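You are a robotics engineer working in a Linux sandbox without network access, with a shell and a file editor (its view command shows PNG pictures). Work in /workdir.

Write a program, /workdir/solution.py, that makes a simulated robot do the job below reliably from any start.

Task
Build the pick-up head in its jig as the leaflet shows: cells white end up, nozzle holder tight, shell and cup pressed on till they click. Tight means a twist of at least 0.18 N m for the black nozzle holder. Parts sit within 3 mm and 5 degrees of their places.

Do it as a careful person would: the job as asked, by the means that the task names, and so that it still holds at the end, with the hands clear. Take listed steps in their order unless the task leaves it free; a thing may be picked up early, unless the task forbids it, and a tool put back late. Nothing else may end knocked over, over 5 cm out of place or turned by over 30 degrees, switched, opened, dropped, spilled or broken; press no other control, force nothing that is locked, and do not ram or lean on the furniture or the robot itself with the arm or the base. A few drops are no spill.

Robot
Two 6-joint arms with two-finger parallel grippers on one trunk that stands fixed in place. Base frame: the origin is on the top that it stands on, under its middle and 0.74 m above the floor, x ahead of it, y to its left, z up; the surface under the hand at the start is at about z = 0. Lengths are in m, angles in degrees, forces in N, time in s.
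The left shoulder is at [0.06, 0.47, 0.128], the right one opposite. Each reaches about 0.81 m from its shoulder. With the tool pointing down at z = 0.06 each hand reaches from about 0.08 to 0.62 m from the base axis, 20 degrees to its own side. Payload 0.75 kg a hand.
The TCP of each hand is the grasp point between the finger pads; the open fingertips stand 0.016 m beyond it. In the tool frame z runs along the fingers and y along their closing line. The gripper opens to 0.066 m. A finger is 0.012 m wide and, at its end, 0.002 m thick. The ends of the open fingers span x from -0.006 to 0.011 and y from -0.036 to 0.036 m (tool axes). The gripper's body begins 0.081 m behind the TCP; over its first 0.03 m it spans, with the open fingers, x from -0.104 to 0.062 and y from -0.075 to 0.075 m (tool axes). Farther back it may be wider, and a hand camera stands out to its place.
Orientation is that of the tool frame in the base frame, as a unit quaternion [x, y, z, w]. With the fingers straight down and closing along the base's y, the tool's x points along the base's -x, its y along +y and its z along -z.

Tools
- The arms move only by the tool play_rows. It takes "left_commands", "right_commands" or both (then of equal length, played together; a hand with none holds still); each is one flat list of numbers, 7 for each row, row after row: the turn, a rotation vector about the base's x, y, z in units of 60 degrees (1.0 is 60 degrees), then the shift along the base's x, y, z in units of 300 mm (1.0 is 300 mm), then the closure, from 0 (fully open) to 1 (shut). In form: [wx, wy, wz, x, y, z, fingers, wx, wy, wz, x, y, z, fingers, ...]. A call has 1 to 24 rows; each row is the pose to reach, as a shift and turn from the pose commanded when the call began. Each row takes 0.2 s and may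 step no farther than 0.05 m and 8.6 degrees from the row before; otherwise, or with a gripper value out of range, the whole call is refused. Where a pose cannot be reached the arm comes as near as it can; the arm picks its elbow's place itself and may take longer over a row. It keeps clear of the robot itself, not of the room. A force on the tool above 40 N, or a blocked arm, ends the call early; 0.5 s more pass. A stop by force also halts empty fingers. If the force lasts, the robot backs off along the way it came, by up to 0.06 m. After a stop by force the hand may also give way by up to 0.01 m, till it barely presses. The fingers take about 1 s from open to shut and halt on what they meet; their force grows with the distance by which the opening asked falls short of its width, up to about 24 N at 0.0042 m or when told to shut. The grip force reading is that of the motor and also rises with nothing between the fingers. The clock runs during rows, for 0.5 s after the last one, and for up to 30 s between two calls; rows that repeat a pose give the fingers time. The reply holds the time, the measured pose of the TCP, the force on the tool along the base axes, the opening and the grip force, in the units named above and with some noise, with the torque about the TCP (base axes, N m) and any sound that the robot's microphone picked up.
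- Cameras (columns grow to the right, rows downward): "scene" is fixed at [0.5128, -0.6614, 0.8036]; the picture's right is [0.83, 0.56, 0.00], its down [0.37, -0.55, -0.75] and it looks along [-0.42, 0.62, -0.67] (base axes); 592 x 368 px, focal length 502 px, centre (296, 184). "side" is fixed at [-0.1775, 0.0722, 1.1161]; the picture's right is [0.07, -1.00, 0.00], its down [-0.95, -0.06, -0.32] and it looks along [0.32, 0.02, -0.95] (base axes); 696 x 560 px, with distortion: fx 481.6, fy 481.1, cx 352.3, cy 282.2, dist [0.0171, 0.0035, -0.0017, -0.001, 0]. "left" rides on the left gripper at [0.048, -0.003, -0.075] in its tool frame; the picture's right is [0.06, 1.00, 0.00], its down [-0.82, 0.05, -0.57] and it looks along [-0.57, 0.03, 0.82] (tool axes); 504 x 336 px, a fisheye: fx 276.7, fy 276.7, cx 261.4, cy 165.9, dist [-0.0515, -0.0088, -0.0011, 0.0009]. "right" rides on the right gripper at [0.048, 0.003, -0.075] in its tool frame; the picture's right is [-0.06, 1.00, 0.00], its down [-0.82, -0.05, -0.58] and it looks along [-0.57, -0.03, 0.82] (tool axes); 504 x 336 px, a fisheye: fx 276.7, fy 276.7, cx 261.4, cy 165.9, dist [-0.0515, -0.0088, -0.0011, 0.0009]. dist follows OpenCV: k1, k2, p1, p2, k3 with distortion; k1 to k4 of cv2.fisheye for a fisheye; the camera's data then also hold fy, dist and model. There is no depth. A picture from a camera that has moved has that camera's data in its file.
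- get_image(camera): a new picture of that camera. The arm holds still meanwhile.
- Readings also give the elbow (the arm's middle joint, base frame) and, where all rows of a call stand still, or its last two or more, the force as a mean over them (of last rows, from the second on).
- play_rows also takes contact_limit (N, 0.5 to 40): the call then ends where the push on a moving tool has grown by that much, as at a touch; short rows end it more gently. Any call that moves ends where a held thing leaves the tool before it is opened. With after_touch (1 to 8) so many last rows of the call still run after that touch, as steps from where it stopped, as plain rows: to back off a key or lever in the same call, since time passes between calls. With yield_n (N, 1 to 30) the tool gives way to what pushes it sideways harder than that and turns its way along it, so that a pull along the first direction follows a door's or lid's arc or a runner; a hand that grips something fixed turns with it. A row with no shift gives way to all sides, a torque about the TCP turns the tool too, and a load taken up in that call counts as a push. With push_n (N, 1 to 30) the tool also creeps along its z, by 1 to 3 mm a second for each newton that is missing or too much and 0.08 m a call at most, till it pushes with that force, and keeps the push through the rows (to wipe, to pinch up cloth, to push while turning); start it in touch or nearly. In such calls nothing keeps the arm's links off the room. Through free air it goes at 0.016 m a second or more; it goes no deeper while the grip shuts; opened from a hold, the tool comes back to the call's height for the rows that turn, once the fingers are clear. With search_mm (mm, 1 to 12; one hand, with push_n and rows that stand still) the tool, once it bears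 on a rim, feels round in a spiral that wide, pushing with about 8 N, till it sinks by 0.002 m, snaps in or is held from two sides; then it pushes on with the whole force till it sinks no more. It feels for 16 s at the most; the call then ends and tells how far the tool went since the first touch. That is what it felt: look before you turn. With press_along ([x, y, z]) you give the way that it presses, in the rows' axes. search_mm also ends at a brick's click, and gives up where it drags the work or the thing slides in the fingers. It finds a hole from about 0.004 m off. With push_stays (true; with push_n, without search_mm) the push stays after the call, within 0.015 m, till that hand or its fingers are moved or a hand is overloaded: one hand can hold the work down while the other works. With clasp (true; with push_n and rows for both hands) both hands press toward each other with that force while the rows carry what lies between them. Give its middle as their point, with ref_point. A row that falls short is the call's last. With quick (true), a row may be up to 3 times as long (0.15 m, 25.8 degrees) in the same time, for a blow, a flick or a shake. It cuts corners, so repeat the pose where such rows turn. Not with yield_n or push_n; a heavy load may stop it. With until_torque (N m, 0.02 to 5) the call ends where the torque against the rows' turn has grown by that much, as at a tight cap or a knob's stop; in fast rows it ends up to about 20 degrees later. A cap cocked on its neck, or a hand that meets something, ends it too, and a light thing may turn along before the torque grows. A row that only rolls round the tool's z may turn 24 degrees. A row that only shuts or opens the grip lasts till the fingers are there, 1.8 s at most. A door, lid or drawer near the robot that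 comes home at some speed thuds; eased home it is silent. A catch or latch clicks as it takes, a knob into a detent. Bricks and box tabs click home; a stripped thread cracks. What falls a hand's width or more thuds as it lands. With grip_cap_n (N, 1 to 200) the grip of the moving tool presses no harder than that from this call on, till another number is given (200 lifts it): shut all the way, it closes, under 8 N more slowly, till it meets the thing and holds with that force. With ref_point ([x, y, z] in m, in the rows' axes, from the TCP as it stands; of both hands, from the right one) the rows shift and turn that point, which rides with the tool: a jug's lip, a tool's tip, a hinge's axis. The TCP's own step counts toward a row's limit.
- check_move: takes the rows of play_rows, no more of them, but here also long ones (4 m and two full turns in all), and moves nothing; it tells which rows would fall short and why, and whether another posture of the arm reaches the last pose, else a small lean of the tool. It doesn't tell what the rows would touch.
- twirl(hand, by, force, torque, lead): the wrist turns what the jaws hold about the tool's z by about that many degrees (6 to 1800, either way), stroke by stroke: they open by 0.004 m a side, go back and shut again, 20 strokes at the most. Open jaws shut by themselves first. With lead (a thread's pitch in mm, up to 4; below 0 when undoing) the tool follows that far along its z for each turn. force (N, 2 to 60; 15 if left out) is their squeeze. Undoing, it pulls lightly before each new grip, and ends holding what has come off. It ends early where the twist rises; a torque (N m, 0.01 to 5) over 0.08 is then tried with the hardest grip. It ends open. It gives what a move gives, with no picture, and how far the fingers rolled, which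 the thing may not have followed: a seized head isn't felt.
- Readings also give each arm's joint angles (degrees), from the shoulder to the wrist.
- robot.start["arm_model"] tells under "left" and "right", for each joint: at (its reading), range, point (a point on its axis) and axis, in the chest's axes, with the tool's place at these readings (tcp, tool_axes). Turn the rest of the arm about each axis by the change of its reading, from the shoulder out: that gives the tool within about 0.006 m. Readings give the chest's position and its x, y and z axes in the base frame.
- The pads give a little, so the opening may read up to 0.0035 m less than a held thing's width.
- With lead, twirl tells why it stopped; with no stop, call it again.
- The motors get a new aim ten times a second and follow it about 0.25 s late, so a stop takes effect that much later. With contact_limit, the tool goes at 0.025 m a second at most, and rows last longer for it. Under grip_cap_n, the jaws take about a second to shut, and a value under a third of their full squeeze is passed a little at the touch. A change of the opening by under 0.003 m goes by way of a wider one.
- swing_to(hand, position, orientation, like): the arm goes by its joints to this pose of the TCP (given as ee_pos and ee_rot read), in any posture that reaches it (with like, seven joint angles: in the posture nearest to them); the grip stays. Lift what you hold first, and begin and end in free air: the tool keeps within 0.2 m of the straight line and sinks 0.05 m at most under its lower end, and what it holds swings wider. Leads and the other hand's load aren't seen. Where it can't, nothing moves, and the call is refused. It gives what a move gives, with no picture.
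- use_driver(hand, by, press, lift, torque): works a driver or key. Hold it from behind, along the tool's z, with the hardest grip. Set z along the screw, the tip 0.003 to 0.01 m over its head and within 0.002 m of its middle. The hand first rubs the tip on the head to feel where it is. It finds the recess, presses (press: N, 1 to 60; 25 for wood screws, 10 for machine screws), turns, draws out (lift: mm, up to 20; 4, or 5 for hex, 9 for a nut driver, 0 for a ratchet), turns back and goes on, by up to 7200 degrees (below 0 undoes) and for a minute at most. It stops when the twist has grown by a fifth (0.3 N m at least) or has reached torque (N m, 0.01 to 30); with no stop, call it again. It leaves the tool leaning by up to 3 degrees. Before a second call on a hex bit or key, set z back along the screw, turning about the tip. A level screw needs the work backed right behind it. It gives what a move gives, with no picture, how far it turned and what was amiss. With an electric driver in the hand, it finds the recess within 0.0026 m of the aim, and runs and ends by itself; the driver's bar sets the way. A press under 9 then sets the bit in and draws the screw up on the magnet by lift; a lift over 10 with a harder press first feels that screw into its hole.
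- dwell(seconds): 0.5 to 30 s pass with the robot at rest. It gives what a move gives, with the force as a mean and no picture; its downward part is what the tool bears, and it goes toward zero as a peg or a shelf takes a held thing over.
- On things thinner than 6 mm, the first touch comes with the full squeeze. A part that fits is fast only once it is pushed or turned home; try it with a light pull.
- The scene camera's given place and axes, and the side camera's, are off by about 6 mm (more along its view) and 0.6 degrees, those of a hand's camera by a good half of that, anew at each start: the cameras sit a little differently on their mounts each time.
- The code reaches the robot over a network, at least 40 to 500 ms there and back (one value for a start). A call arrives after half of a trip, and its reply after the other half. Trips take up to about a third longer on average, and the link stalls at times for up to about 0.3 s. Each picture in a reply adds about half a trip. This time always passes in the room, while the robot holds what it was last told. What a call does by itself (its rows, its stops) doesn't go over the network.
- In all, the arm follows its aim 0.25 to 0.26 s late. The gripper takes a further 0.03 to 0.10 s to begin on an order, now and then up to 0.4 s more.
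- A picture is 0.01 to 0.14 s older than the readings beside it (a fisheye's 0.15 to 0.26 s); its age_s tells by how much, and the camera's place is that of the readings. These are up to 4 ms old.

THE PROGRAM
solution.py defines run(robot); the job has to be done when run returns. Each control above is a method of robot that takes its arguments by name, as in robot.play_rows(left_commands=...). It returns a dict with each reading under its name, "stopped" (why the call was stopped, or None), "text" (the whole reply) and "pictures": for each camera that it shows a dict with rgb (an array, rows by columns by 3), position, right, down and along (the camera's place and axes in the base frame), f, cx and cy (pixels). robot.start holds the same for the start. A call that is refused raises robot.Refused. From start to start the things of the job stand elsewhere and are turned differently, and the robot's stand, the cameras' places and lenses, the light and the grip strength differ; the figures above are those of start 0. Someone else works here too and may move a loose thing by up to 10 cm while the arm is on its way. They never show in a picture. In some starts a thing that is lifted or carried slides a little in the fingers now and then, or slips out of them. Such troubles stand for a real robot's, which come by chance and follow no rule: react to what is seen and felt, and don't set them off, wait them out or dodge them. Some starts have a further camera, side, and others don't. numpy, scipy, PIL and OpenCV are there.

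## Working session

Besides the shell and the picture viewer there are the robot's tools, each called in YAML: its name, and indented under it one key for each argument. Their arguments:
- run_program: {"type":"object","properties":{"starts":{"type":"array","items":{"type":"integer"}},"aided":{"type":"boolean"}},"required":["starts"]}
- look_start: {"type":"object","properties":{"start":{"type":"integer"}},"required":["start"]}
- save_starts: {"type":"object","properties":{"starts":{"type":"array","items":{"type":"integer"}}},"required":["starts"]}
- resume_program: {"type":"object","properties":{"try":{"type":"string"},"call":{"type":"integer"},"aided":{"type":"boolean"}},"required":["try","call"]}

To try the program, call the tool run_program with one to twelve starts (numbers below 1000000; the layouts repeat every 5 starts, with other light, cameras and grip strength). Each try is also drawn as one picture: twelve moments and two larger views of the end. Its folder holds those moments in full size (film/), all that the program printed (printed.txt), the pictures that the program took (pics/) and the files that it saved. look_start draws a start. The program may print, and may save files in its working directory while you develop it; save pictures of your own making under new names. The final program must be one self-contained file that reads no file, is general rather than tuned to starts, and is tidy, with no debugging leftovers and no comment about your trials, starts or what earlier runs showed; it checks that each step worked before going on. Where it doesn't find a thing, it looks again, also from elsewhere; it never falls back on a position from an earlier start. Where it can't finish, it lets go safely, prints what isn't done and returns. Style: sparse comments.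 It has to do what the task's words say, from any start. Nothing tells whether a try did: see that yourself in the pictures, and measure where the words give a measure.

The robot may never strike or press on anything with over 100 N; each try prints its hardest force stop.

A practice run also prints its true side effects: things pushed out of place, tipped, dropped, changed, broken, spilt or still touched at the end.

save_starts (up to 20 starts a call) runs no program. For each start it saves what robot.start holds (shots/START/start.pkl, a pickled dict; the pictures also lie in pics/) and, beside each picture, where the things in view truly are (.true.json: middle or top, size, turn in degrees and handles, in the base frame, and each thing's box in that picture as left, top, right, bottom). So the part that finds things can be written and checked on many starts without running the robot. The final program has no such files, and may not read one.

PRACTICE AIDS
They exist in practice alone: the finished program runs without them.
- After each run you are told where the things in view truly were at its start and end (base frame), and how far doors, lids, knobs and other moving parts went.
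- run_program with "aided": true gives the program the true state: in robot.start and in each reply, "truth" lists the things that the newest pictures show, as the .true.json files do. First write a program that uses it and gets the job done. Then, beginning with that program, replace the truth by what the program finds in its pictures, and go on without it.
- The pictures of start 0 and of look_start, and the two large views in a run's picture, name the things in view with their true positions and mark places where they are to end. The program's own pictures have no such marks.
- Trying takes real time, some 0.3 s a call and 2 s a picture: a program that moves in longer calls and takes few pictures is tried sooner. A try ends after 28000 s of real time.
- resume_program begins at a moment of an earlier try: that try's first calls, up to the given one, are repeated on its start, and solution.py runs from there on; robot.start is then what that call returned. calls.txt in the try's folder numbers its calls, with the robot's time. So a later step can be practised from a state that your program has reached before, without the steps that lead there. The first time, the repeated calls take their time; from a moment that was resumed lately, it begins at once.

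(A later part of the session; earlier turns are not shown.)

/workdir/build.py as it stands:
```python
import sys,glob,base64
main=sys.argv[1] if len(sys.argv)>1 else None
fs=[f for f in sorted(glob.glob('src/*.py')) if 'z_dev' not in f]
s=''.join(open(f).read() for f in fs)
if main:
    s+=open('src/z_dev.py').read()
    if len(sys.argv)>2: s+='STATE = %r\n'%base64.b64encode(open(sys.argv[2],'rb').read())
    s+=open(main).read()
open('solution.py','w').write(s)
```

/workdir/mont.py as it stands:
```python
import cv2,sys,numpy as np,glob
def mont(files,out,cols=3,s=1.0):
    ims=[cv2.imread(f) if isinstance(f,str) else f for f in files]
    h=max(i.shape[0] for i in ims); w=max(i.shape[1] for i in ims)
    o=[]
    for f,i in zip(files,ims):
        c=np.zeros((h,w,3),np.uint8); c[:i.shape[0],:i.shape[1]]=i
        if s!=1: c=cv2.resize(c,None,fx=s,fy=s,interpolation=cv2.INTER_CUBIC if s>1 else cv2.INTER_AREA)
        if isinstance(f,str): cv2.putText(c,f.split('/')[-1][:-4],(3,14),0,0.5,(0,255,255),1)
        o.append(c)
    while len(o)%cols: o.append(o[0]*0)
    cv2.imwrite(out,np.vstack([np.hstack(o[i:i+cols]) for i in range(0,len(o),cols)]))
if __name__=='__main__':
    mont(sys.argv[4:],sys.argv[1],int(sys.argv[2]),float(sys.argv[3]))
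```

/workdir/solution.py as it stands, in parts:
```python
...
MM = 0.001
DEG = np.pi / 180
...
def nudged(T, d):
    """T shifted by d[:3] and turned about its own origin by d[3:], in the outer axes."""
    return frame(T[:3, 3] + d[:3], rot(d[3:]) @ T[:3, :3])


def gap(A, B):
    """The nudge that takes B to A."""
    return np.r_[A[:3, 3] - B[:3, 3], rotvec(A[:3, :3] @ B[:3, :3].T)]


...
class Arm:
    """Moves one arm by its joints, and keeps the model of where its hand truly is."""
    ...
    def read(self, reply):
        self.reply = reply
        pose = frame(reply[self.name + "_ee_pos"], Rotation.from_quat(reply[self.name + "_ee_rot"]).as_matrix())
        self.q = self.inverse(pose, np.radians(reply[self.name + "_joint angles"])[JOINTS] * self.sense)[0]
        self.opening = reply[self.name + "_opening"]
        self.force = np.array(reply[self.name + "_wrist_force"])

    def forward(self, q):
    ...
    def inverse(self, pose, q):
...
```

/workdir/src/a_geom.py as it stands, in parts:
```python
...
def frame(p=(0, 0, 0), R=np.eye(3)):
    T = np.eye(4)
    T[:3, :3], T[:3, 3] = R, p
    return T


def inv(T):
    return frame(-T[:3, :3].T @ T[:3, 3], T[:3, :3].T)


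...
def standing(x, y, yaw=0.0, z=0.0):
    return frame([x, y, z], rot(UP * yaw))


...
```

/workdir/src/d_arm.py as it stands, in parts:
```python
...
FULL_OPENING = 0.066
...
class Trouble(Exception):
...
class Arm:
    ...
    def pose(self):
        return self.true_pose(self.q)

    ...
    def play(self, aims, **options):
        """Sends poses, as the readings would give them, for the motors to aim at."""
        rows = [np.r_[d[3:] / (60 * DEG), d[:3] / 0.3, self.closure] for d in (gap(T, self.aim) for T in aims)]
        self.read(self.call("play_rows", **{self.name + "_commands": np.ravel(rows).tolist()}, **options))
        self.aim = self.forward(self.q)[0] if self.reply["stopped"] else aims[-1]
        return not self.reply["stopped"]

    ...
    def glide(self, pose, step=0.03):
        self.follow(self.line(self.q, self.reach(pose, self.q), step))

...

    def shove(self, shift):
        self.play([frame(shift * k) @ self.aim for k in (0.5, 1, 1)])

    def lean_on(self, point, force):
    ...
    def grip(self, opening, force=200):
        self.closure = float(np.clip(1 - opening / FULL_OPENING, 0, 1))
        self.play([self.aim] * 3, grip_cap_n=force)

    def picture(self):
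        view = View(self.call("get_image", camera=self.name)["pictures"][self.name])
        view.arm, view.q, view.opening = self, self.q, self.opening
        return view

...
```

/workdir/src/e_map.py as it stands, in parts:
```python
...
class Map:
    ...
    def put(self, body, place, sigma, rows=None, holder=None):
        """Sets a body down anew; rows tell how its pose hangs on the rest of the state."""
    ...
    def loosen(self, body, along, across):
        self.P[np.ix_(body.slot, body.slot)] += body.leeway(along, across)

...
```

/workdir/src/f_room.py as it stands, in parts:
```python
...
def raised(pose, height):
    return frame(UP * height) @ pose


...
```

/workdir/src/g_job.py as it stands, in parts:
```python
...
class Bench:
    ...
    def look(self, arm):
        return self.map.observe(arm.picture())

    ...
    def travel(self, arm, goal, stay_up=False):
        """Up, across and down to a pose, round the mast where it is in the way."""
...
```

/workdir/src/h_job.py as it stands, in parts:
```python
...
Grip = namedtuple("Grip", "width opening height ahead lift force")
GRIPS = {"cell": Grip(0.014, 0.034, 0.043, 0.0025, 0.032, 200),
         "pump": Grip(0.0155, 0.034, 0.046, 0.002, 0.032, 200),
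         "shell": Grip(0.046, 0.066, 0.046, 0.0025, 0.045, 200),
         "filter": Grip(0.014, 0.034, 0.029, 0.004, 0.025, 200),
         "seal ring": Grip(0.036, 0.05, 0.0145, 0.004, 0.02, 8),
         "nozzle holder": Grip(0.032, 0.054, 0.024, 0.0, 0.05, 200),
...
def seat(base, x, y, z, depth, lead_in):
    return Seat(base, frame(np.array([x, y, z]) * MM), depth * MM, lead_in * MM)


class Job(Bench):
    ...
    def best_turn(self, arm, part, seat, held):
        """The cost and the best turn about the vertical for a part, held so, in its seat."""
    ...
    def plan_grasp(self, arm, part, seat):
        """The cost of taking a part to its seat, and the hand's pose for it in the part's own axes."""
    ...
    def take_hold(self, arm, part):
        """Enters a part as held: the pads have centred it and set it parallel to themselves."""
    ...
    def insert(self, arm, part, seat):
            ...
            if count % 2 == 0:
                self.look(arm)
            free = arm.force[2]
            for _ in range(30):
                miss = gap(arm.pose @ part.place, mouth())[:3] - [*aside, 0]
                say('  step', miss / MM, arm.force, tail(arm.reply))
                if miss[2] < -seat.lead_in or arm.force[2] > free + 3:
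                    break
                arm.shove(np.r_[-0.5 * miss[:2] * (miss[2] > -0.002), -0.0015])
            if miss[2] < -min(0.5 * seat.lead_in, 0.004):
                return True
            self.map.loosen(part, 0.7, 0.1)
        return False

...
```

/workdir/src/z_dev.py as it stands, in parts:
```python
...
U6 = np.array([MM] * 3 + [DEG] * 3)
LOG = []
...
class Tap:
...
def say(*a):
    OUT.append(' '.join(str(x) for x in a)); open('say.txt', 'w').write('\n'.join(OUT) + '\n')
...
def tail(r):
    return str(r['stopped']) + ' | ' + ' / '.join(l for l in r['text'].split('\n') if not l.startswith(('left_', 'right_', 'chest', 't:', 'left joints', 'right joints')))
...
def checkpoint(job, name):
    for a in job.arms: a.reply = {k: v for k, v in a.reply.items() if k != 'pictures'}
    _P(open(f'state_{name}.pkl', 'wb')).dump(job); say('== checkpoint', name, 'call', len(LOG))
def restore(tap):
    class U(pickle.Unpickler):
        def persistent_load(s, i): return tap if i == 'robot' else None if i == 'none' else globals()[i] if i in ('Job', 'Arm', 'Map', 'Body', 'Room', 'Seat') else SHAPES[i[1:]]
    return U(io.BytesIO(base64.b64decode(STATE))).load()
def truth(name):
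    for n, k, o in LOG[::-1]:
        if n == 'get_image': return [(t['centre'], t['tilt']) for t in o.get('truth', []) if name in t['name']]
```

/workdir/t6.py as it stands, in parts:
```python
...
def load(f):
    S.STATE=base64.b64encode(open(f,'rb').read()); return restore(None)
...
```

```bash
cd /workdir; cat runs/020_start0/say.txt | cut -c1-170; ls runs/020_start0/pics | tail -6 | tr '\n' ' '
```

```text
12.291710315984876 left 287.6288370963829
 look1 c2 [-1.29 -0.01 -0.    0.09 -0.09  0.11] jig:0.94 seal:0.97 nozz:0.87 cup:0.94 
 look2 c4 [-0.63 -0.39 -0.47  0.05 -0.15 -0.06] jig:0.93 seal:0.86 nozz:0.97 cup:1.00 
at [-0.03  2.29 -2.03 -0.12 -0.02  0.06]
at [-0.02  1.23 -2.41  0.46 -0.    0.08]
at [ 0.01 -0.75  0.06  0.13 -0.04 -0.1 ]
 look3 c8 [-0.07 -0.09 -0.18 -0.05  0.    0.04] jig:0.73 seal:0.72 nozz:0.96 
push 316.1 0.042 0.1 [168.47 -33.5   24.74] [ 0.5 -1.   1.2] None | 
 look4 c10 [ 0.02 -0.07 -0.   -0.02 -0.01 -0.01] jig:0.73 seal:0.81 
[([0.164, -0.025, 0.015], 0)] [([0.166, -0.025, 0.008], 0)]
 look5 c13 [ 0.23  0.1   0.03  0.01 -0.02  0.01] jig:0.89 seal:0.67 
hover [-1.48  2.08 -7.75  0.56  0.41  0.21]
hover [ 0.56 -0.22 -2.   -0.07  0.03 -0.36]
 look6 c16 [ 0.13 -0.08 -0.15 -0.06  0.02  0.07] jig:0.81 seal:0.62 
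  step [ 0.78 -0.26  8.94] [ 1.6 -6.8  1.8] None | 
  step [ 0.78 -0.17  8.54] [ 0.  -4.2  1.7] None | 
  step [ 0.28 -0.6   6.67] [ 1.2 -4.5  1.4] None | 
  step [-0.94 -0.91  6.07] [ 0.7 -5.3  1.6] None | 
  step [-0.94 -0.63  4.57] [ 0.6 -4.7  2.3] None | 
  step [-0.95 -0.14  3.36] [ 1.6 -5.2  0.9] None | 
  step [-0.96  0.54  1.43] [ 0.3 -4.1  2.5] None | 
  step [-0.96  0.44  1.23] [ 0.  -3.7  4.8] None | 
  step [-0.86  0.24  1.13] [ 0.2 -5.5  7.6] None | 
 look7 c25 [ 0.53  0.25 -0.03 -0.04  0.06  0.05] jig:0.83 seal:0.61 
[([0.163, -0.026, 0.015], 15)] [([0.167, -0.025, 0.008], 0)]
grip 336.6 0.0 19.0 [157.61 -36.71  28.2 ] [-0.2  3.4  1.3] None | 
[ 0.85 14.35 17.33]
lift 339.1 0.0 18.9 [157.94 -37.94  55.91] [-0.3  0.5 -3.8] None | 
 look8 c28 [ 0.    0.    0.02 -0.03  0.   -0.01] seal:0.00 jig:0.81 held [ 0.85 14.8  17.33] [11.87 -0.41]
[([0.163, -0.024, 0.015], 18)] [([0.169, -0.025, 0.008], 0)]
 look9 c30 [ 0.96 -0.44  0.83  0.21  0.05 -0.1 ] seal:0.00 rack:0.89 jig:0.94 shel:0.95 held [ 0.85 14.8  17.33] [11.87 -0.41]
 look10 c32 [ 0.08  0.09 -0.2   0.09  0.12 -0.02] seal:0.00 rack:0.91 jig:0.95 shel:1.00 filt:0.50 held [ 0.85 14.8  17.33] [11.87 -0.41]
== checkpoint over call 32
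hover [-0.01 -2.03  6.92 -0.57 -0.01  0.24]
hover [ 0.59 -0.96  3.85 -0.28  0.06 -0.15]
 look11 c35 [ 0.14  0.19 -0.02  0.09  0.07 -0.01] seal:0.00 rack:0.79 jig:0.96 shel:0.96 filt:0.89 held [ 0.85 14.8  17.33] [11.87 -0.41]
  step [ 0.8  -0.75 19.82] [-0.4 -2.6  2.2] None | 
  step [ 0.48  0.11 16.99] [ 0.7 -2.7  2. ] None | 
  step [ 0.48  0.22 16.66] [ 0.3 -0.4  1.9] None | 
  step [ 0.7  -0.7  14.79] [0.  0.2 1.5] None | 
  step [ 0.8  -0.31 13.99] [ 0.1 -1.   2.6] None | 
  step [-0.11 -0.52 12.79] [-0.4 -1.9  2.3] None | 
  step [-0.42 -0.33 11.69] [ 1.2 -1.   2.3] None | 
  step [-0.42  0.24  9.68] [ 0.8 -1.7  2.8] None | 
  step [-0.31  0.12  8.38] [ 0.  -1.2  2.7] None | 
  step [-0.09 -0.4   6.59] [-0.2 -0.6  2.4] None | 
  step [ 0.12 -0.61  4.88] [ 0.8 -1.7  1.9] None | 
  step [-0.18 -0.14  3.28] [ 0.3 -2.3  2.1] None | 
  step [-0.28 -0.44  2.38] [ 0.4 -1.7  2.2] None | 
  step [-0.38  0.22  0.38] [ 0.8 -2.1  2.4] None | 
  step [-0.27  0.61 -0.93] [ 0.6 -1.5  3. ] None | 
  step [-0.06 -0.01 -2.83] [ 1.1 -1.6  2.9] None | 
 look12 c51 [-0.53  0.23 -0.25 -0.07 -0.04 -0.02] seal:0.00 rack:0.89 jig:0.97 shel:0.64 filt:0.75 held [ 0.85 14.8  17.33] [11.87 -0.41]
[([0.163, -0.024, 0.015], 18)] [([0.139, 0.09, 0.088], 0)]
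open 369.4 0.0097 0.0 [129.17  77.81 103.2 ] [-1.5 -1.   4.4] None | 
[([0.163, -0.024, 0.015], 18)] [([0.14, 0.091, 0.088], 0)]
[([0.163, -0.024, 0.015], 18)] [([0.14, 0.091, 0.088], 0)]
292_left.json 292_left.png 294_left.json 294_left.png 297_left.json 297_left.png 
```

```bash
cd /workdir; python3 - <<'E'
import cv2,numpy as np,glob
from mont import mont
ims=[cv2.convertScaleAbs(cv2.imread('runs/020_start0/o%03d.jpg'%i)[60:400,300:760],alpha=1.7) for i in (3,4,5,6,7,8)]
mont(ims,'v/a.png',3,1.2)
E
```

```text
(no output)
```

View /workdir/v/a.png

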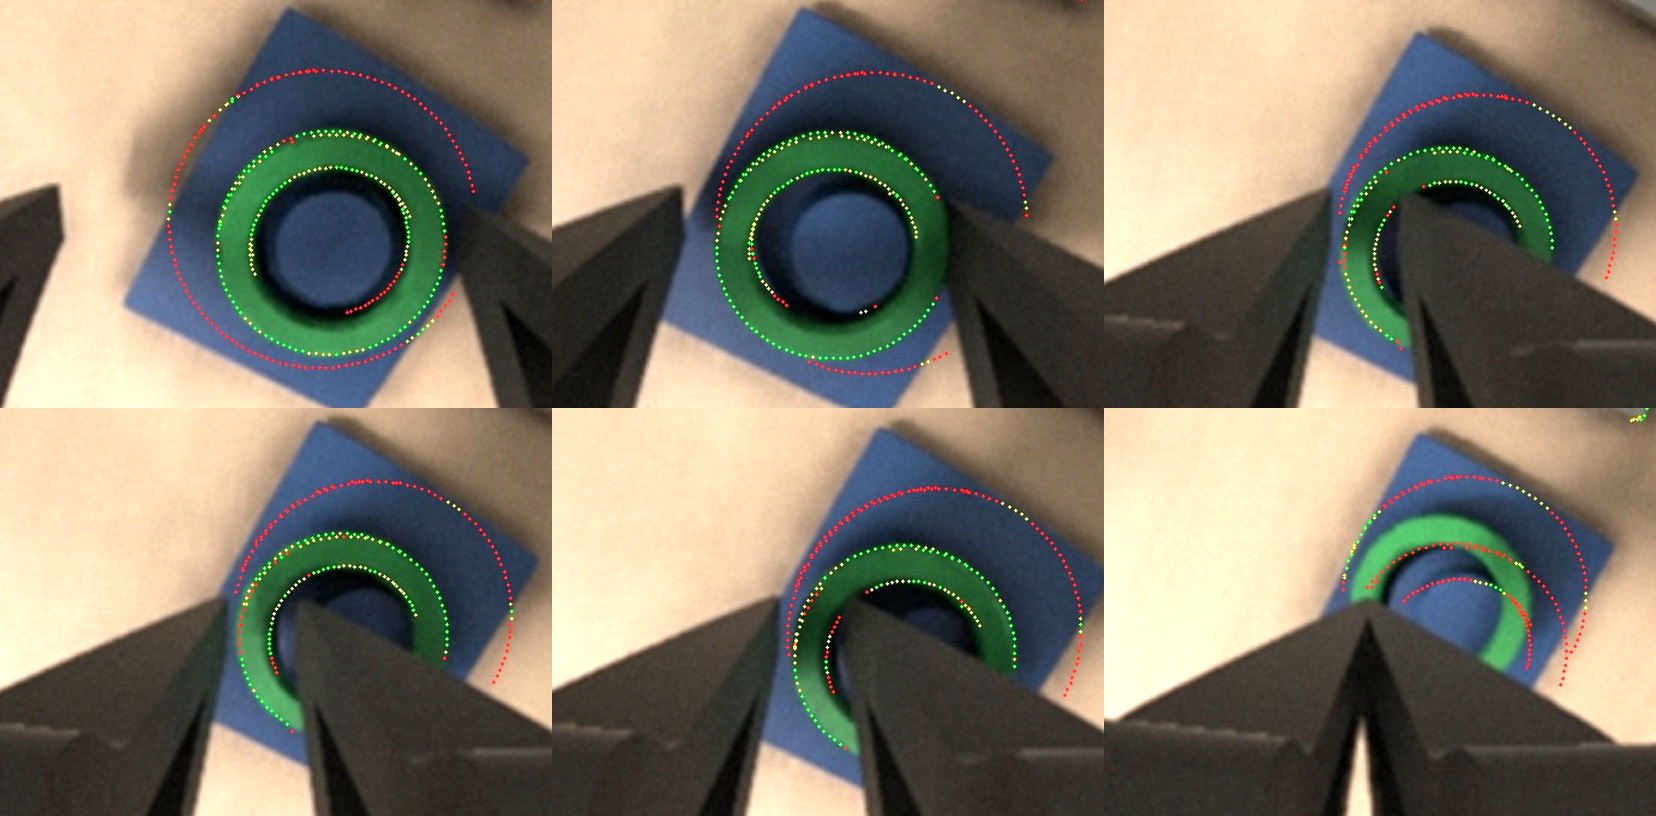

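```bash
cd /workdir; cat t6.py; cat > t8.py <<'E'
import sys,pickle,numpy as np
exec(open('solution.py').read().split('STATE = None')[0])
np.set_printoptions(suppress=True,precision=2,linewidth=220)
s0,L0=pickle.load(open('runs/017_start0/log.pkl','rb'))
s,L=pickle.load(open(sys.argv[1]+'/log.pkl','rb'))
class R: start=s0
arm=Arm(R,'left')
calls=L0[:201]+L
for i,(n,k,o) in enumerate(calls):
    if 'left_commands' not in k: continue
    rows=np.reshape(k['left_commands'],(-1,7)); q0=arm.q
    aims=[nudged(arm.aim,np.r_[r[3:6]*.3,r[:3]*60*DEG]) for r in rows]
    a0=arm.inverse(arm.aim,arm.q)[0]
    arm.read(o); arm.aim=arm.forward(arm.q)[0] if o['stopped'] else aims[-1]
    qa=np.array([arm.inverse(T,arm.q)[0] for T in aims[-8:]])
    if i>=201 and i<201+int(sys.argv[2]): print(i-200,len(rows),'aim-q',(qa[-1]-arm.q)/DEG,'dq',(arm.q-q0)/DEG,'lastmove',(qa[-1]-qa[max(-len(qa),-4)])/DEG)
E
python3 t8.py runs/020_start0 36
```

```text
import solution as S, base64, sys, numpy as np
from solution import *
def load(f):
    S.STATE=base64.b64encode(open(f,'rb').read()); return restore(None)
if __name__=='__main__':
  for f in sys.argv[1:]:
    job=load(f); print(job.room.foot)
    for b in job.map.known: print(b.kind,b.pose[:3,3]/MM,round(heading(b.pose)/DEG))
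1 7 aim-q [ 0.01  0.83 -2.48 -0.28  1.33 -0.32] dq [  0.38  34.14 -48.74   1.2   23.19  -1.74] lastmove [  0.07  16.15 -25.72   0.39  12.84  -1.01]
3 9 aim-q [ 0.08  0.21 -0.12 -0.38 -0.03 -0.11] dq [-0.63  1.57  6.83 -0.07 -8.51 -0.67] lastmove [-0.    0.73  2.82 -0.01 -3.56 -0.06]
5 5 aim-q [ 0.26  1.06 -1.8  -0.39  1.18 -0.04] dq [ 0.12 -0.09  3.92  0.01 -4.33 -0.2 ] lastmove [-0.    0.35  0.64  0.   -0.99 -0.01]
6 6 aim-q [ 0.2   0.46 -0.76 -0.3   0.41 -0.16] dq [ 0.06  0.85 -1.45 -0.09  1.17  0.12] lastmove [-0.    0.35  0.64  0.   -0.99  0.  ]
7 6 aim-q [ 0.16  0.29 -0.12 -0.31  0.09 -0.06] dq [ 0.04  0.07 -0.67  0.01  0.27 -0.14] lastmove [-0.    0.34  0.65  0.   -0.99 -0.03]
9 3 aim-q [ 0.14  0.2  -0.29 -0.13  0.21 -0.  ] dq [ 0.01  0.09  0.17 -0.18 -0.12 -0.06] lastmove [0. 0. 0. 0. 0. 0.]
11 5 aim-q [ 0.11 -1.52 -1.32 -0.22  0.69  0.1 ] dq [ 0.03 -0.16 -2.71  0.09  3.86 -0.12] lastmove [ 0.   -0.52 -1.44 -0.    1.95 -0.01]
12 5 aim-q [ 0.17  0.19 -1.13 -0.07  0.43 -0.07] dq [ 1.01 -0.12  1.45  0.61 -1.66  1.47] lastmove [-0.    1.34  1.63  0.   -1.28 -0.03]
14 5 aim-q [ 0.16  0.03 -1.69 -0.34  1.03 -0.16] dq [ 0.   -0.06  0.88  0.27 -1.22  0.09] lastmove [-0.    1.24  1.6   0.   -1.36  0.01]
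15 5 aim-q [ 0.19  0.13 -1.31 -0.31  0.97  0.2 ] dq [-0.03 -0.23 -0.78 -0.37  0.33 -0.54] lastmove [-0.    1.2   1.68  0.   -1.39 -0.01]
17 3 aim-q [ 0.23  0.16 -1.14 -0.3   0.78  0.24] dq [-0.   -0.01  0.09 -0.   -0.08  0.  ] lastmove [ 0.02  0.01  0.13  0.01 -0.14  0.02]
18 3 aim-q [ 0.21  0.17 -1.21 -0.32  1.01  0.16] dq [ 0.05  0.02  0.3   0.03 -0.49  0.14] lastmove [ 0.02  0.02  0.11  0.01 -0.13  0.02]
19 3 aim-q [ 0.09  0.09 -0.89 -0.34  0.75  0.12] dq [ 0.13  0.06 -0.    0.02 -0.05  0.06] lastmove [ 0.   -0.01  0.16  0.   -0.15  0.01]
20 3 aim-q [ 0.04  0.07 -0.85 -0.35  0.73  0.07] dq [-0.01  0.    0.29 -0.   -0.29  0.01] lastmove [-0.03 -0.01  0.17 -0.01 -0.16 -0.02]
21 3 aim-q [-0.    0.15 -0.95 -0.36  0.75  0.03] dq [-0.01 -0.07  0.36 -0.   -0.29  0.  ] lastmove [-0.03  0.01  0.13 -0.01 -0.14 -0.02]
22 3 aim-q [-0.07  0.24 -1.22 -0.3   0.84 -0.05] dq [ 0.02 -0.    0.39 -0.08 -0.31  0.04] lastmove [-0.02  0.04  0.06 -0.01 -0.11 -0.02]
23 3 aim-q [-0.07  0.3  -1.07 -0.29  0.65  0.05] dq [ 0.01  0.03 -0.02 -0.01 -0.02 -0.08] lastmove [-0.    0.04  0.07  0.   -0.11  0.  ]
24 3 aim-q [-0.07  0.32 -0.84 -0.28  0.4   0.07] dq [-0.01  0.06 -0.1  -0.    0.04 -0.01] lastmove [-0.    0.04  0.06  0.   -0.11  0.  ]
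26 3 aim-q [ 0.02  0.37 -0.9  -0.33  0.49  0.31] dq [-0.08 -0.05  0.06  0.04 -0.09 -0.25] lastmove [0. 0. 0. 0. 0. 0.]
27 9 aim-q [ 0.03 -1.2  -1.8  -0.36  1.11  0.02] dq [-0.02 -0.75 -3.93  0.03  4.84  0.21] lastmove [ 0.   -0.22 -1.03 -0.    1.25 -0.05]
29 10 aim-q [ 0.04 -0.85 -0.75  0.07  0.48  0.16] dq [  0.01 -29.19  33.25  -0.04  -3.3    1.82] lastmove [ 0.01 -9.65 15.25  0.09 -5.6   0.54]
31 3 aim-q [ 0.11 -0.79 -0.25  0.13  0.13  0.14] dq [ 0.24 -0.14  1.89 -0.01 -2.32  0.23] lastmove [ 0.31 -0.05  1.46  0.13 -1.51  0.2 ]
33 4 aim-q [ 0.11  0.46 -0.18 -0.09  0.1  -0.02] dq [ 0.    0.    0.86  0.22 -1.17  0.43] lastmove [-0.    1.26  0.84  0.   -1.05 -0.02]
34 4 aim-q [ 0.18  0.41 -0.17 -0.41  0.06  0.15] dq [-0.07  0.17  0.38 -0.08 -0.25 -0.47] lastmove [-0.    0.11  0.78  0.   -1.42 -0.02]
36 3 aim-q [ 0.2   0.33 -0.33 -0.4   0.14  0.17] dq [ 0.02  0.07  0.47  0.   -0.38  0.04] lastmove [ 0.02 -0.    0.15  0.01 -0.15  0.03]
```

```bash
cd /workdir; cat > t8.py <<'E'
import sys,pickle,numpy as np
exec(open('solution.py').read().split('STATE = None')[0])
np.set_printoptions(suppress=True,precision=2,linewidth=220)
s0,L0=pickle.load(open('runs/017_start0/log.pkl','rb'))
s,L=pickle.load(open(sys.argv[1]+'/log.pkl','rb'))
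class R: start=s0
arm=Arm(R,'left')
calls=L0[:201]+L
for i,(n,k,o) in enumerate(calls):
    if 'left_commands' not in k: continue
    rows=np.reshape(k['left_commands'],(-1,7)); q0=arm.q
    aims=[nudged(arm.aim,np.r_[r[3:6]*.3,r[:3]*60*DEG]) for r in rows]
    arm.read(o); arm.aim=arm.forward(arm.q)[0] if o['stopped'] else aims[-1]
    qa=arm.inverse(arm.aim,arm.q)[0]
    T,J=arm.forward(arm.q)
    F=np.array(o.get('left_mean force',o['left_wrist_force']))
    tau=-J.T@np.r_[F,o['left_wrist_torque']]
    if int(sys.argv[2])<=i<int(sys.argv[3]): print(i-200,len(rows),'aim-q',((qa-arm.q)/DEG)[[1,2,4]],'tau',tau[[1,2,4]],'cart',gap(arm.aim,T)[:3]/MM,'dq',((arm.q-q0)/DEG)[[1,2,4]],'q',(arm.q/DEG)[[1,2]].round())
E
python3 t8.py runs/020_start0 170 250
```

```text
-30 15 aim-q [-0.82  0.22 -0.21] tau [-0.02  1.87  1.22] cart [0.14 0.02 3.99] dq [-6.04 10.49 -3.69] q [  6. 109.]
-28 8 aim-q [ 0.81 -0.13 -0.23] tau [ 0.7   0.55 -0.14] cart [-0.39 -0.61 -4.35] dq [ 2.98  4.97 -8.19] q [  9. 114.]
-26 4 aim-q [ 0.71 -0.04 -0.24] tau [0.83 0.87 0.06] cart [-0.24 -0.07 -4.13] dq [ 1.2   0.94 -2.22] q [ 10. 115.]
-24 5 aim-q [ 0.69 -0.08 -0.13] tau [ 0.87  0.77 -0.02] cart [-0.67  0.14 -3.81] dq [ 1.59  1.15 -2.89] q [ 12. 116.]
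-23 3 aim-q [ 0.7  -0.3  -0.02] tau [1.49 1.43 0.11] cart [-0.87 -0.86 -3.01] dq [-0.    0.22 -0.11] q [ 12. 116.]
-22 8 aim-q [-0.55 -0.92  0.16] tau [-1.17 -0.72  0.24] cart [-0.45 -6.01  7.31] dq [-2.5  -1.95  4.85] q [  9. 114.]
-20 11 aim-q [ 0.63 -1.39  0.62] tau [-0.3  -2.23 -1.3 ] cart [ 1.25 -4.35  2.5 ] dq [  2.66 -21.54  20.22] q [12. 93.]
-18 3 aim-q [ 0.63 -0.3   0.06] tau [0.66 1.1  0.29] cart [ 0.57 -1.23 -2.76] dq [ 0.69  1.16 -1.5 ] q [12. 94.]
-16 4 aim-q [ 0.67 -0.17  0.03] tau [ 1.09  0.84 -0.09] cart [ 0.36 -0.67 -3.7 ] dq [ 0.54  0.23 -0.53] q [13. 94.]
-15 4 aim-q [ 0.57 -0.01  0.07] tau [1.16 1.17 0.09] cart [-0.95  0.03 -3.81] dq [ 0.05 -0.06 -0.08] q [13. 94.]
-14 4 aim-q [ 0.46  0.04 -0.07] tau [ 1.22  0.97 -0.1 ] cart [-0.78 -0.14 -3.35] dq [0.05 0.06 0.14] q [13. 94.]
-12 3 aim-q [ 0.41 -0.15  0.02] tau [0.9  1.16 0.23] cart [-0.06 -0.67 -2.05] dq [ 0.08  0.46 -0.38] q [13. 94.]
-11 3 aim-q [ 0.44 -0.01 -0.17] tau [ 1.01  0.66 -0.21] cart [ 0.26 -0.49 -3.05] dq [ 0.08 -0.02 -0.06] q [13. 94.]
-10 3 aim-q [ 0.42 -0.09  0.08] tau [ 0.89  0.57 -0.18] cart [ 0.82  0.15 -2.45] dq [ 0.12  0.24 -0.52] q [13. 95.]
-9 3 aim-q [ 0.39  0.06 -0.03] tau [0.85 0.96 0.1 ] cart [ 0.46  0.43 -2.95] dq [ 0.07  0.1  -0.17] q [13. 95.]
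-8 3 aim-q [ 0.42 -0.11  0.11] tau [1.08 1.18 0.16] cart [ 0.09 -0.02 -2.35] dq [-0.    0.43 -0.43] q [13. 95.]
-7 3 aim-q [ 0.36 -0.08  0.07] tau [ 0.58  0.48 -0.07] cart [-0.11 -0.12 -2.05] dq [ 0.15  0.15 -0.22] q [14. 95.]
-6 3 aim-q [ 0.42 -0.12  0.13] tau [0.88 1.21 0.27] cart [ 0.09 -0.02 -2.25] dq [ 0.04  0.21 -0.32] q [14. 95.]
-5 3 aim-q [ 0.44 -0.16  0.06] tau [0.66 1.21 0.39] cart [ 0.19 -0.42 -2.25] dq [ 0.07  0.2  -0.19] q [14. 96.]
-4 3 aim-q [ 0.5  -0.22  0.15] tau [0.97 1.03 0.12] cart [ 0.19 -0.42 -2.35] dq [ 0.03  0.23 -0.35] q [14. 96.]
-3 2 aim-q [ 0.07 -0.55  0.33] tau [0.19 0.71 0.28] cart [ 0.96 -1.54  2.19] dq [-0.02  0.06 -0.12] q [14. 96.]
-2 3 aim-q [ 0.09 -0.57  0.33] tau [0.2  0.68 0.23] cart [ 0.96 -1.64  2.19] dq [-0.02  0.03 -0.01] q [14. 96.]
-1 6 aim-q [-0.88 -1.07  0.57] tau [-1.12 -0.35  0.37] cart [ 1.35 -2.86 11.27] dq [-0.92 -2.9   4.23] q [13. 93.]
1 7 aim-q [ 0.83 -2.48  1.33] tau [-1.46 -2.74 -1.97] cart [ 1.47 -3.22  4.61] dq [ 34.14 -48.74  23.19] q [47. 44.]
3 9 aim-q [ 0.21 -0.12 -0.03] tau [1.31 1.06 0.22] cart [ 0.66 -0.2  -1.31] dq [ 1.57  6.83 -8.51] q [48. 51.]
5 5 aim-q [ 1.06 -1.8   1.18] tau [ 1.42  0.66 -0.22] cart [-0.47 -2.41 -0.67] dq [-0.09  3.92 -4.33] q [48. 55.]
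6 6 aim-q [ 0.46 -0.76  0.41] tau [1.42 1.08 0.16] cart [-0.47 -1.33 -0.46] dq [ 0.85 -1.45  1.17] q [49. 54.]
7 6 aim-q [ 0.29 -0.12  0.09] tau [ 0.88  0.46 -0.13] cart [-0.37  0.19 -1.93] dq [ 0.07 -0.67  0.27] q [49. 53.]
9 3 aim-q [ 0.2  -0.29  0.21] tau [ 1.13  0.63 -0.07] cart [-0.77 -0.41 -0.34] dq [ 0.09  0.17 -0.12] q [49. 53.]
11 5 aim-q [-1.52 -1.32  0.69] tau [-1.55 -0.69  0.29] cart [ 0.81 -5.22 19.8 ] dq [-0.16 -2.71  3.86] q [49. 50.]
12 5 aim-q [ 0.19 -1.13  0.43] tau [0.95 1.5  0.85] cart [-0.65 -3.32  3.48] dq [-0.12  1.45 -1.66] q [49. 52.]
14 5 aim-q [ 0.03 -1.69  1.03] tau [0.6  2.15 1.68] cart [ 0.45 -3.88  7.9 ] dq [-0.06  0.88 -1.22] q [49. 53.]
15 5 aim-q [ 0.13 -1.31  0.97] tau [1.43 2.01 1.09] cart [-0.22 -2.26  5.3 ] dq [-0.23 -0.78  0.33] q [49. 52.]
17 3 aim-q [ 0.16 -1.14  0.78] tau [1.07 1.25 0.51] cart [-0.61 -2.23  4.2 ] dq [-0.01  0.09 -0.08] q [49. 52.]
18 3 aim-q [ 0.17 -1.21  1.01] tau [1.05 1.38 0.7 ] cart [-0.5  -1.74  4.6 ] dq [ 0.02  0.3  -0.49] q [49. 52.]
19 3 aim-q [ 0.09 -0.89  0.75] tau [1.22 1.61 0.82] cart [ 0.56 -1.14  3.7 ] dq [ 0.06 -0.   -0.05] q [49. 52.]
20 3 aim-q [ 0.07 -0.85  0.73] tau [1.5  1.61 0.65] cart [ 1.03 -0.99  3.7 ] dq [ 0.    0.29 -0.29] q [49. 53.]
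21 3 aim-q [ 0.15 -0.95  0.75] tau [0.87 1.46 0.86] cart [ 1.5  -1.18  3.4 ] dq [-0.07  0.36 -0.29] q [49. 53.]
22 3 aim-q [ 0.24 -1.22  0.84] tau [1.52 1.48 0.49] cart [ 1.98 -1.8   3.8 ] dq [-0.    0.39 -0.31] q [49. 53.]
23 3 aim-q [ 0.3  -1.07  0.65] tau [2.64 1.92 0.28] cart [ 1.98 -1.7   2.5 ] dq [ 0.03 -0.02 -0.02] q [49. 53.]
24 3 aim-q [ 0.32 -0.84  0.4 ] tau [4.26 3.07 0.5 ] cart [ 1.88 -1.5   1.1 ] dq [ 0.06 -0.1   0.04] q [49. 53.]
26 3 aim-q [ 0.37 -0.9   0.49] tau [ 1.41  0.4  -0.37] cart [ 1.28 -1.5   1.  ] dq [-0.05  0.06 -0.09] q [49. 53.]
27 9 aim-q [-1.2  -1.8   1.11] tau [-1.84 -0.92  0.23] cart [ 1.77 -4.5  19.56] dq [-0.75 -3.93  4.84] q [48. 49.]
29 10 aim-q [-0.85 -0.75  0.48] tau [0.13 2.14 1.36] cart [-0.28 -1.49  9.48] dq [-29.19  33.25  -3.3 ] q [19. 83.]
31 3 aim-q [-0.79 -0.25  0.13] tau [0.29 1.99 1.18] cart [-1.08 -0.82  6.57] dq [-0.14  1.89 -2.32] q [19. 85.]
33 4 aim-q [ 0.46 -0.18  0.1 ] tau [ 1.21  1.   -0.11] cart [-0.32 -0.55 -2.34] dq [ 0.    0.86 -1.17] q [19. 85.]
34 4 aim-q [ 0.41 -0.17  0.06] tau [0.7  1.02 0.19] cart [ 0.32 -0.54 -2.  ] dq [ 0.17  0.38 -0.25] q [19. 86.]
36 3 aim-q [ 0.33 -0.33  0.14] tau [0.64 1.07 0.27] cart [ 0.22 -1.07 -0.7 ] dq [ 0.07  0.47 -0.38] q [19. 86.]
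37 3 aim-q [ 0.36 -0.16 -0.14] tau [ 0.63  0.45 -0.13] cart [-0.02 -1.22 -1.9 ] dq [ 0.05 -0.    0.03] q [19. 86.]
38 3 aim-q [ 0.29 -0.1   0.03] tau [ 0.52  0.23 -0.19] cart [-0.46 -0.43 -1.5 ] dq [ 0.16  0.1  -0.42] q [19. 86.]
39 3 aim-q [ 0.32 -0.01 -0.08] tau [ 0.84  0.7  -0.13] cart [-0.91 -0.48 -2.2 ] dq [-0.03  0.2  -0.17] q [19. 87.]
40 3 aim-q [ 0.29  0.1  -0.16] tau [0.76 0.88 0.07] cart [-0.41 -0.13 -2.5 ] dq [ 0.07  0.13 -0.2 ] q [19. 87.]
41 3 aim-q [ 0.37  0.07 -0.13] tau [ 0.7   0.66 -0.1 ] cart [-0.06 -0.06 -2.9 ] dq [-0.04  0.27 -0.31] q [19. 87.]
42 3 aim-q [ 0.43 -0.12 -0.  ] tau [0.98 1.02 0.06] cart [ 0.15 -0.5  -2.4 ] dq [ 0.   0.4 -0.4] q [19. 87.]
43 3 aim-q [ 0.4  -0.04 -0.13] tau [ 0.92  0.81 -0.07] cart [ 0.26 -0.52 -2.6 ] dq [ 0.15  0.04 -0.11] q [19. 87.]
44 3 aim-q [ 0.3   0.05 -0.12] tau [ 0.78  0.55 -0.18] cart [ 0.22 -0.08 -2.3 ] dq [ 0.2   0.05 -0.25] q [20. 87.]
45 3 aim-q [ 0.27  0.07 -0.03] tau [0.63 0.8  0.09] cart [ 0.06  0.32 -2.1 ] dq [ 0.08  0.2  -0.36] q [20. 88.]
46 3 aim-q [ 0.25  0.06 -0.09] tau [0.71 0.99 0.18] cart [ 0.3   0.12 -2.  ] dq [ 0.05  0.26 -0.22] q [20. 88.]
47 3 aim-q [ 0.28  0.15 -0.13] tau [0.78 0.89 0.11] cart [ 0.49  0.5  -2.6 ] dq [ 0.05  0.09 -0.22] q [20. 88.]
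48 3 aim-q [ 0.29  0.02 -0.09] tau [0.86 1.06 0.17] cart [ 0.73  0.02 -2.1 ] dq [ 0.04  0.34 -0.31] q [20. 88.]
49 3 aim-q [ 0.4  -0.11 -0.07] tau [1.07 1.01 0.01] cart [ 0.82 -0.5  -2.3 ] dq [ 0.01  0.25 -0.26] q [20. 89.]
```

```bash
cd /workdir; python3 - <<'E'
s=open('src/d_arm.py').read()
s=s.replace('''    def shove(self, shift):
        self.play([frame(shift * k) @ self.aim for k in (0.5, 1, 1)])
''','''    def shove(self, d):
        """Nudges the aim. Small steps one way are followed far better than a move there and back."""
        count = max(2, int(np.linalg.norm(d[:3]) / 0.005) + 1)
        if not self.play([nudged(self.aim, d * min(k / count, 1)) for k in range(1, count + 2)]):
            raise Trouble(f"the {self.name} arm was {self.reply['stopped']}")

    def sink(self, pose, tolerance=MM):
        """Comes down on a pose through free air, in steps that each take up a part of the miss."""
        for _ in range(14):
            miss = gap(pose, self.pose)
            say('  sink', -miss / U6, self.force)
            if miss[2] > -MM and np.hypot(*miss[:2]) < tolerance:
                return True
            step = 0.6 * miss
            step[2] = min(0.65 * miss[2] + 0.8 * max(np.hypot(*miss[:2]) - tolerance, 0), -0.3 * MM)
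            self.shove(step)
        return False
''')
open('src/d_arm.py','w').write(s)
s=open('src/h_job.py').read()
s=s.replace("arm.shove(np.r_[-0.5 * miss[:2] * (miss[2] > -0.002), -0.0015])","arm.shove(np.r_[-0.5 * miss[:2] * (miss[2] > -0.002), -0.0015, 0, 0, 0])")
open('src/h_job.py','w').write(s)
E
cat > x_ring.py <<'E'
def run(robot):
    tap = Tap(robot)
    try:
        job = restore(tap); part = job.ring; shell = job.shell
        s = seat(shell, 0, 0, 56.1, 14, 8)
        GRIPS[part.kind] = grip = Grip(0.027, 0.05, 0.0115, 0.003, 0.025, 200)
        cost, hold, arm = min((job.plan_grasp(arm, part, s) + (arm,) for arm in job.arms), key=lambda p: p[0])
        def st(t): say(t, arm.reply['t'], arm.opening, arm.reply['left_grip_force'], arm.pose[:3, 3] / MM, arm.force, tail(arm.reply))
        arm.closure = 1 - grip.opening / FULL_OPENING
        job.travel(arm, raised(part.pose @ hold, grip.lift + 0.01), stay_up=True); job.look(arm)
        job.travel(arm, raised(part.pose @ hold, grip.lift)); job.look(arm)
        arm.sink(raised(part.pose @ hold, 0.012)); job.look(arm)
        arm.sink(part.pose @ hold); job.look(arm)
        checkpoint(job, 'grip')
        arm.grip(0.026, 200); st('grip'); job.take_hold(arm, part)
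        arm.glide(raised(arm.pose, 0.04), 0.008); st('lift')
        arm.picture(); say(truth('ring'))
        for k in range(3):
            arm.play([arm.aim] * 10); st('wait')
        arm.picture(); say(truth('ring'))
        cost, turn = job.best_turn(arm, part, s, part.place)
        def hand(h): return raised(s.base.pose @ s.place @ standing(0, 0, turn), s.depth + h) @ inv(part.place)
        job.travel(arm, hand(0.02), stay_up=True); st('over'); job.look(arm); say(truth('ring'))
    finally: pickle.dump((robot.start, LOG), open('log.pkl', 'wb'))
E
python3 build.py x_ring.py runs/017_start0/state_ring.pkl
```

```text
(no output)
```

resume_program:
  try: "017_start0"
  call: 201
  aided: true

```text
start 0: the program crashed; ended at 321 s after 14 calls; force stops 0; side effects: none; picture: runs/021_start0/film.png
truly, at the start (base frame, m): purple cell middle [0.015, 0.256, 0.029], turned 103.0 degrees; purple cell middle [0.026, 0.212, 0.029], turned 103.0 degrees; small air pump middle [0.036, 0.168, 0.03], turned 103.0 degrees; yellow filter middle [0.046, 0.124, 0.016], turned 103.0 degrees; green seal ring middle [0.171, -0.023, 0.015], turned 82.0 degrees; white shell middle [0.164, 0.212, 0.035], turned -95.0 degrees; black nozzle holder middle [0.117, -0.131, 0.026], turned 128.0 degrees; red suction cup middle [0.211, -0.146, 0.009], turned 115.0 degrees; leaflet middle [0.439, -0.53, 0.133], turned -90.0 degrees; white sample box right lid wing middle [0.201, -0.499, 0.002], turned to 0.0 degrees (shut 90.0, open 0.0); white sample box right back ear middle [0.212, -0.6, 0.002], turned to 0.0 degrees (shut 90.0, open 0.0); white sample box right side middle [0.212, -0.702, 0.002], turned to -0.0 degrees (shut 90.0, open 0.0); white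 sample box lid middle [0.1, -0.502, 0.002], turned to -0.0 degrees (shut 90.0, open 0.0); white sample box lid flap middle [0.1, -0.41, 0.002], turned to 0.0 degrees (shut 90.0, open 0.0); white sample box back wall middle [0.1, -0.599, 0.002], turned to -0.0 degrees (shut 90.0, open 0.0); grey end plate middle [0.14, 0.09, 0.018], turned -90.0 degrees
truly, at the end (base frame, m): green seal ring middle [0.17, -0.023, 0.015], turned 92.0 degrees; white shell middle [0.14, 0.09, 0.055], turned -90.0 degrees; black nozzle holder middle [0.117, -0.131, 0.026], turned 128.0 degrees; red suction cup middle [0.211, -0.146, 0.009], turned 115.0 degrees; seal rest middle [0.171, -0.022, 0.008], turned -138.0 degrees; grey end plate middle [0.14, 0.09, 0.018], turned -90.0 degrees; leaflet middle [0.425, -0.046, 0.133], turned -83.0 degrees; parts block middle [0.031, 0.193, 0.007], turned -77.0 degrees; leaflet middle [0.439, -0.53, 0.133], turned -90.0 degrees; white sample box right lid wing middle [0.201, -0.499, 0.002], turned to 0.0 degrees (shut 90.0, open 0.0); white sample box lid flap middle [0.1, -0.41, 0.002], turned to 0.0 degrees (shut 90.0, open 0.0); white sample box lid middle [0.1, -0.502, 0.002], turned to -0.0 degrees (shut 90.0, open 0.0); white sample box right back ear middle [0.212, -0.6, 0.002], turned to 0.0 degrees (shut 90.0, open 0.0); white sample box back wall middle [0.1, -0.599, 0.002], turned to -0.0 degrees (shut 90.0, open 0.0); white sample box right side middle [0.212, -0.702, 0.002], turned to -0.0 degrees (shut 90.0, open 0.0)
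truly, parts that move: white sample box right lid wing turns from 90 (shut) to 0 (open) degrees: 0 at the start, 0 to 0 on the way, 0 at the end; white sample box right back ear turns from 90 (shut) to 0 (open) degrees: 0 at the start, 0 to 0 on the way, 0 at the end; white sample box right side turns from 90 (shut) to 0 (open) degrees: -0 at the start, -0 to -0 on the way, -0 at the end; white sample box lid turns from 90 (shut) to 0 (open) degrees: -0 at the start, -0 to -0 on the way, -0 at the end; white sample box lid flap turns from 90 (shut) to 0 (open) degrees: 0 at the start, 0 to 0 on the way, 0 at the end; white sample box back wall turns from 90 (shut) to 0 (open) degrees: -0 at the start, -0 to -0 on the way, -0 at the end
Traceback (most recent call last):
  File "solution.py", line 1329, in run
    arm.glide(raised(arm.pose, 0.04), 0.008); st('lift')
    ~~~~~~~~~^^^^^^^^^^^^^^^^^^^^^^^^^^^^^^^
  File "solution.py", line 490, in glide
    self.follow(self.line(self.q, self.reach(pose, self.q), step))
    ~~~~~~~~~~~^^^^^^^^^^^^^^^^^^^^^^^^^^^^^^^^^^^^^^^^^^^^^^^^^^^
  File "solution.py", line 480, in follow
    raise Trouble(f"the {self.name} arm was {self.reply['stopped']}")
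<run_path>.Trouble: the left arm was stopped in row 7 (left hand): the held thing left the tool; the commanded pose is now the measured one
```

```bash
cd /workdir; cat runs/021_start0/say.txt | cut -c1-170; ls runs/021_start0/pics | tail -6 | tr '\n' ' '
```

```text
 look1 c2 [-1.11  0.07  0.09  0.04  0.01  0.09] jig:0.74 seal:0.88 cup:1.00 
 look2 c4 [-0.72 -0.18 -0.21  0.12 -0.08  0.02] jig:0.89 seal:0.88 cup:0.95 
  sink [ 0.32  0.65 10.34  0.51  0.12  0.12] [ 1.6 -1.7  2.4]
  sink [0.24 1.36 2.71 0.1  0.11 0.13] [ 0.4 -1.9  3.1]
  sink [0.37 0.66 1.01 0.04 0.01 0.15] [-0.5  0.6  2.4]
  sink [ 0.36  0.85 -0.02  0.2   0.04  0.15] [ 0.2 -0.4  2.5]
 look3 c8 [-0.13  0.12  0.14  0.05 -0.    0.  ] jig:0.76 seal:0.84 cup:0.87 
  sink [ 0.2   0.94 12.12  0.24  0.04  0.17] [ 0.2 -0.4  2.5]
  sink [ 0.85 -0.72  5.12 -0.24 -0.07 -0.01] [ 0.8 -1.6  1.5]
  sink [ 0.16 -1.04  2.92 -0.23 -0.07  0.01] [ 0.2 -1.1  3.4]
  sink [-0.26  0.63 -0.98  0.19 -0.09 -0.04] [-0.2  3.5  3.4]
 look4 c12 [-0.03 -0.11 -0.01  0.07 -0.02  0.06] jig:0.73 seal:0.80 cup:0.89 
== checkpoint grip call 12
grip 318.5 0.0348 21.1 [176.23 -28.62  22.38] [-0.6  1.2  3.6] None | 
242_left.json 242_left.png 246_left.json 246_left.png 251_left.json 251_left.png 
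```

```bash
cd /workdir; cat > x_ring.py <<'E'
def run(robot):
    tap = Tap(robot)
    try:
        job = restore(tap); part = job.ring; shell = job.shell
        s = seat(shell, 0, 0, 56.1, 14, 8)
        GRIPS[part.kind] = grip = Grip(0.006, 0.066, 0.0165, 0.0047, 0.025, 200)
        cost, hold, arm = min((job.plan_grasp(arm, part, s) + (arm,) for arm in job.arms), key=lambda p: p[0])
        wide = hold @ frame([0, -0.0108, 0.0])
        hold = hold @ frame([0, -0.0168, 0])
        def st(t): say(t, arm.reply['t'], arm.opening, arm.reply['left_grip_force'], arm.pose[:3, 3] / MM, arm.force, tail(arm.reply))
        arm.closure = 0
        job.travel(arm, raised(part.pose @ wide, grip.lift + 0.01), stay_up=True); job.look(arm)
        job.travel(arm, raised(part.pose @ wide, grip.lift)); job.look(arm)
        arm.sink(part.pose @ wide, 2 * MM)
        arm.grip(0.043); st('push')
        part.place = frame(arm.pose[:3, 1] * -0.007) @ part.place; job.map.loosen(part, 2, 1)
        job.look(arm); say(truth('ring'), truth('rest'))
        arm.glide(raised(arm.pose, 0.04), 0.008)
        arm.closure = 1 - 0.013 / FULL_OPENING
        arm.glide(raised(part.pose @ hold, 0.022), 0.008); job.look(arm)
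        arm.sink(raised(part.pose @ hold, 0.008), 0.7 * MM); job.look(arm)
        say(truth('ring'), truth('rest'))
        free = arm.force[2]
        for _ in range(30):
            miss = gap(arm.pose, part.pose @ hold)[:3]
            say('  step', miss / MM, arm.force, tail(arm.reply))
            if miss[2] < 0.001 or arm.force[2] > free + 3: break
            arm.shove(np.r_[-0.5 * miss[:2], -0.0012, 0, 0, 0])
        job.look(arm); say(truth('ring'), truth('rest'))
        arm.grip(0); st('grip')
        held = inv(arm.pose) @ part.pose; say(held[:3, 3] / MM)
        held[1, 3] = 0.0148
        job.map.put(part, held, np.zeros(6), holder=arm); job.map.loosen(part, 1, 0.7); arm.load = part
        arm.glide(raised(arm.pose, 0.03), 0.004); st('lift')
        job.look(arm); say(truth('ring'), truth('rest'))
        if arm.opening < 0.002: return
        cost, turn = job.best_turn(arm, part, s, part.place)
        def hand(h): return raised(s.base.pose @ s.place @ standing(0, 0, turn), s.depth + h) @ inv(part.place)
        job.travel(arm, hand(0.02), stay_up=True); job.look(arm)
        arm.glide(hand(0.025), 0.008); job.look(arm)
        arm.sink(hand(0.013)); job.look(arm)
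        checkpoint(job, 'over')
        free = arm.force[2]
        for _ in range(30):
            miss = gap(arm.pose, hand(0))[:3]
            say('  step', miss / MM, arm.force, tail(arm.reply))
            if miss[2] < -0.003 or arm.force[2] > free + 3: break
            arm.shove(np.r_[-0.5 * miss[:2], -0.0015, 0, 0, 0])
        job.look(arm); say(truth('ring'), truth('filter'))
        arm.grip(0.01); st('open'); arm.picture(); say(truth('ring'), truth('filter'))
        arm.glide(raised(arm.pose, 0.03), 0.006); arm.picture(); say(truth('ring'), truth('filter'))
    finally: pickle.dump((robot.start, LOG), open('log.pkl', 'wb'))
E
python3 build.py x_ring.py runs/017_start0/state_ring.pkl
```

```text
(no output)
```

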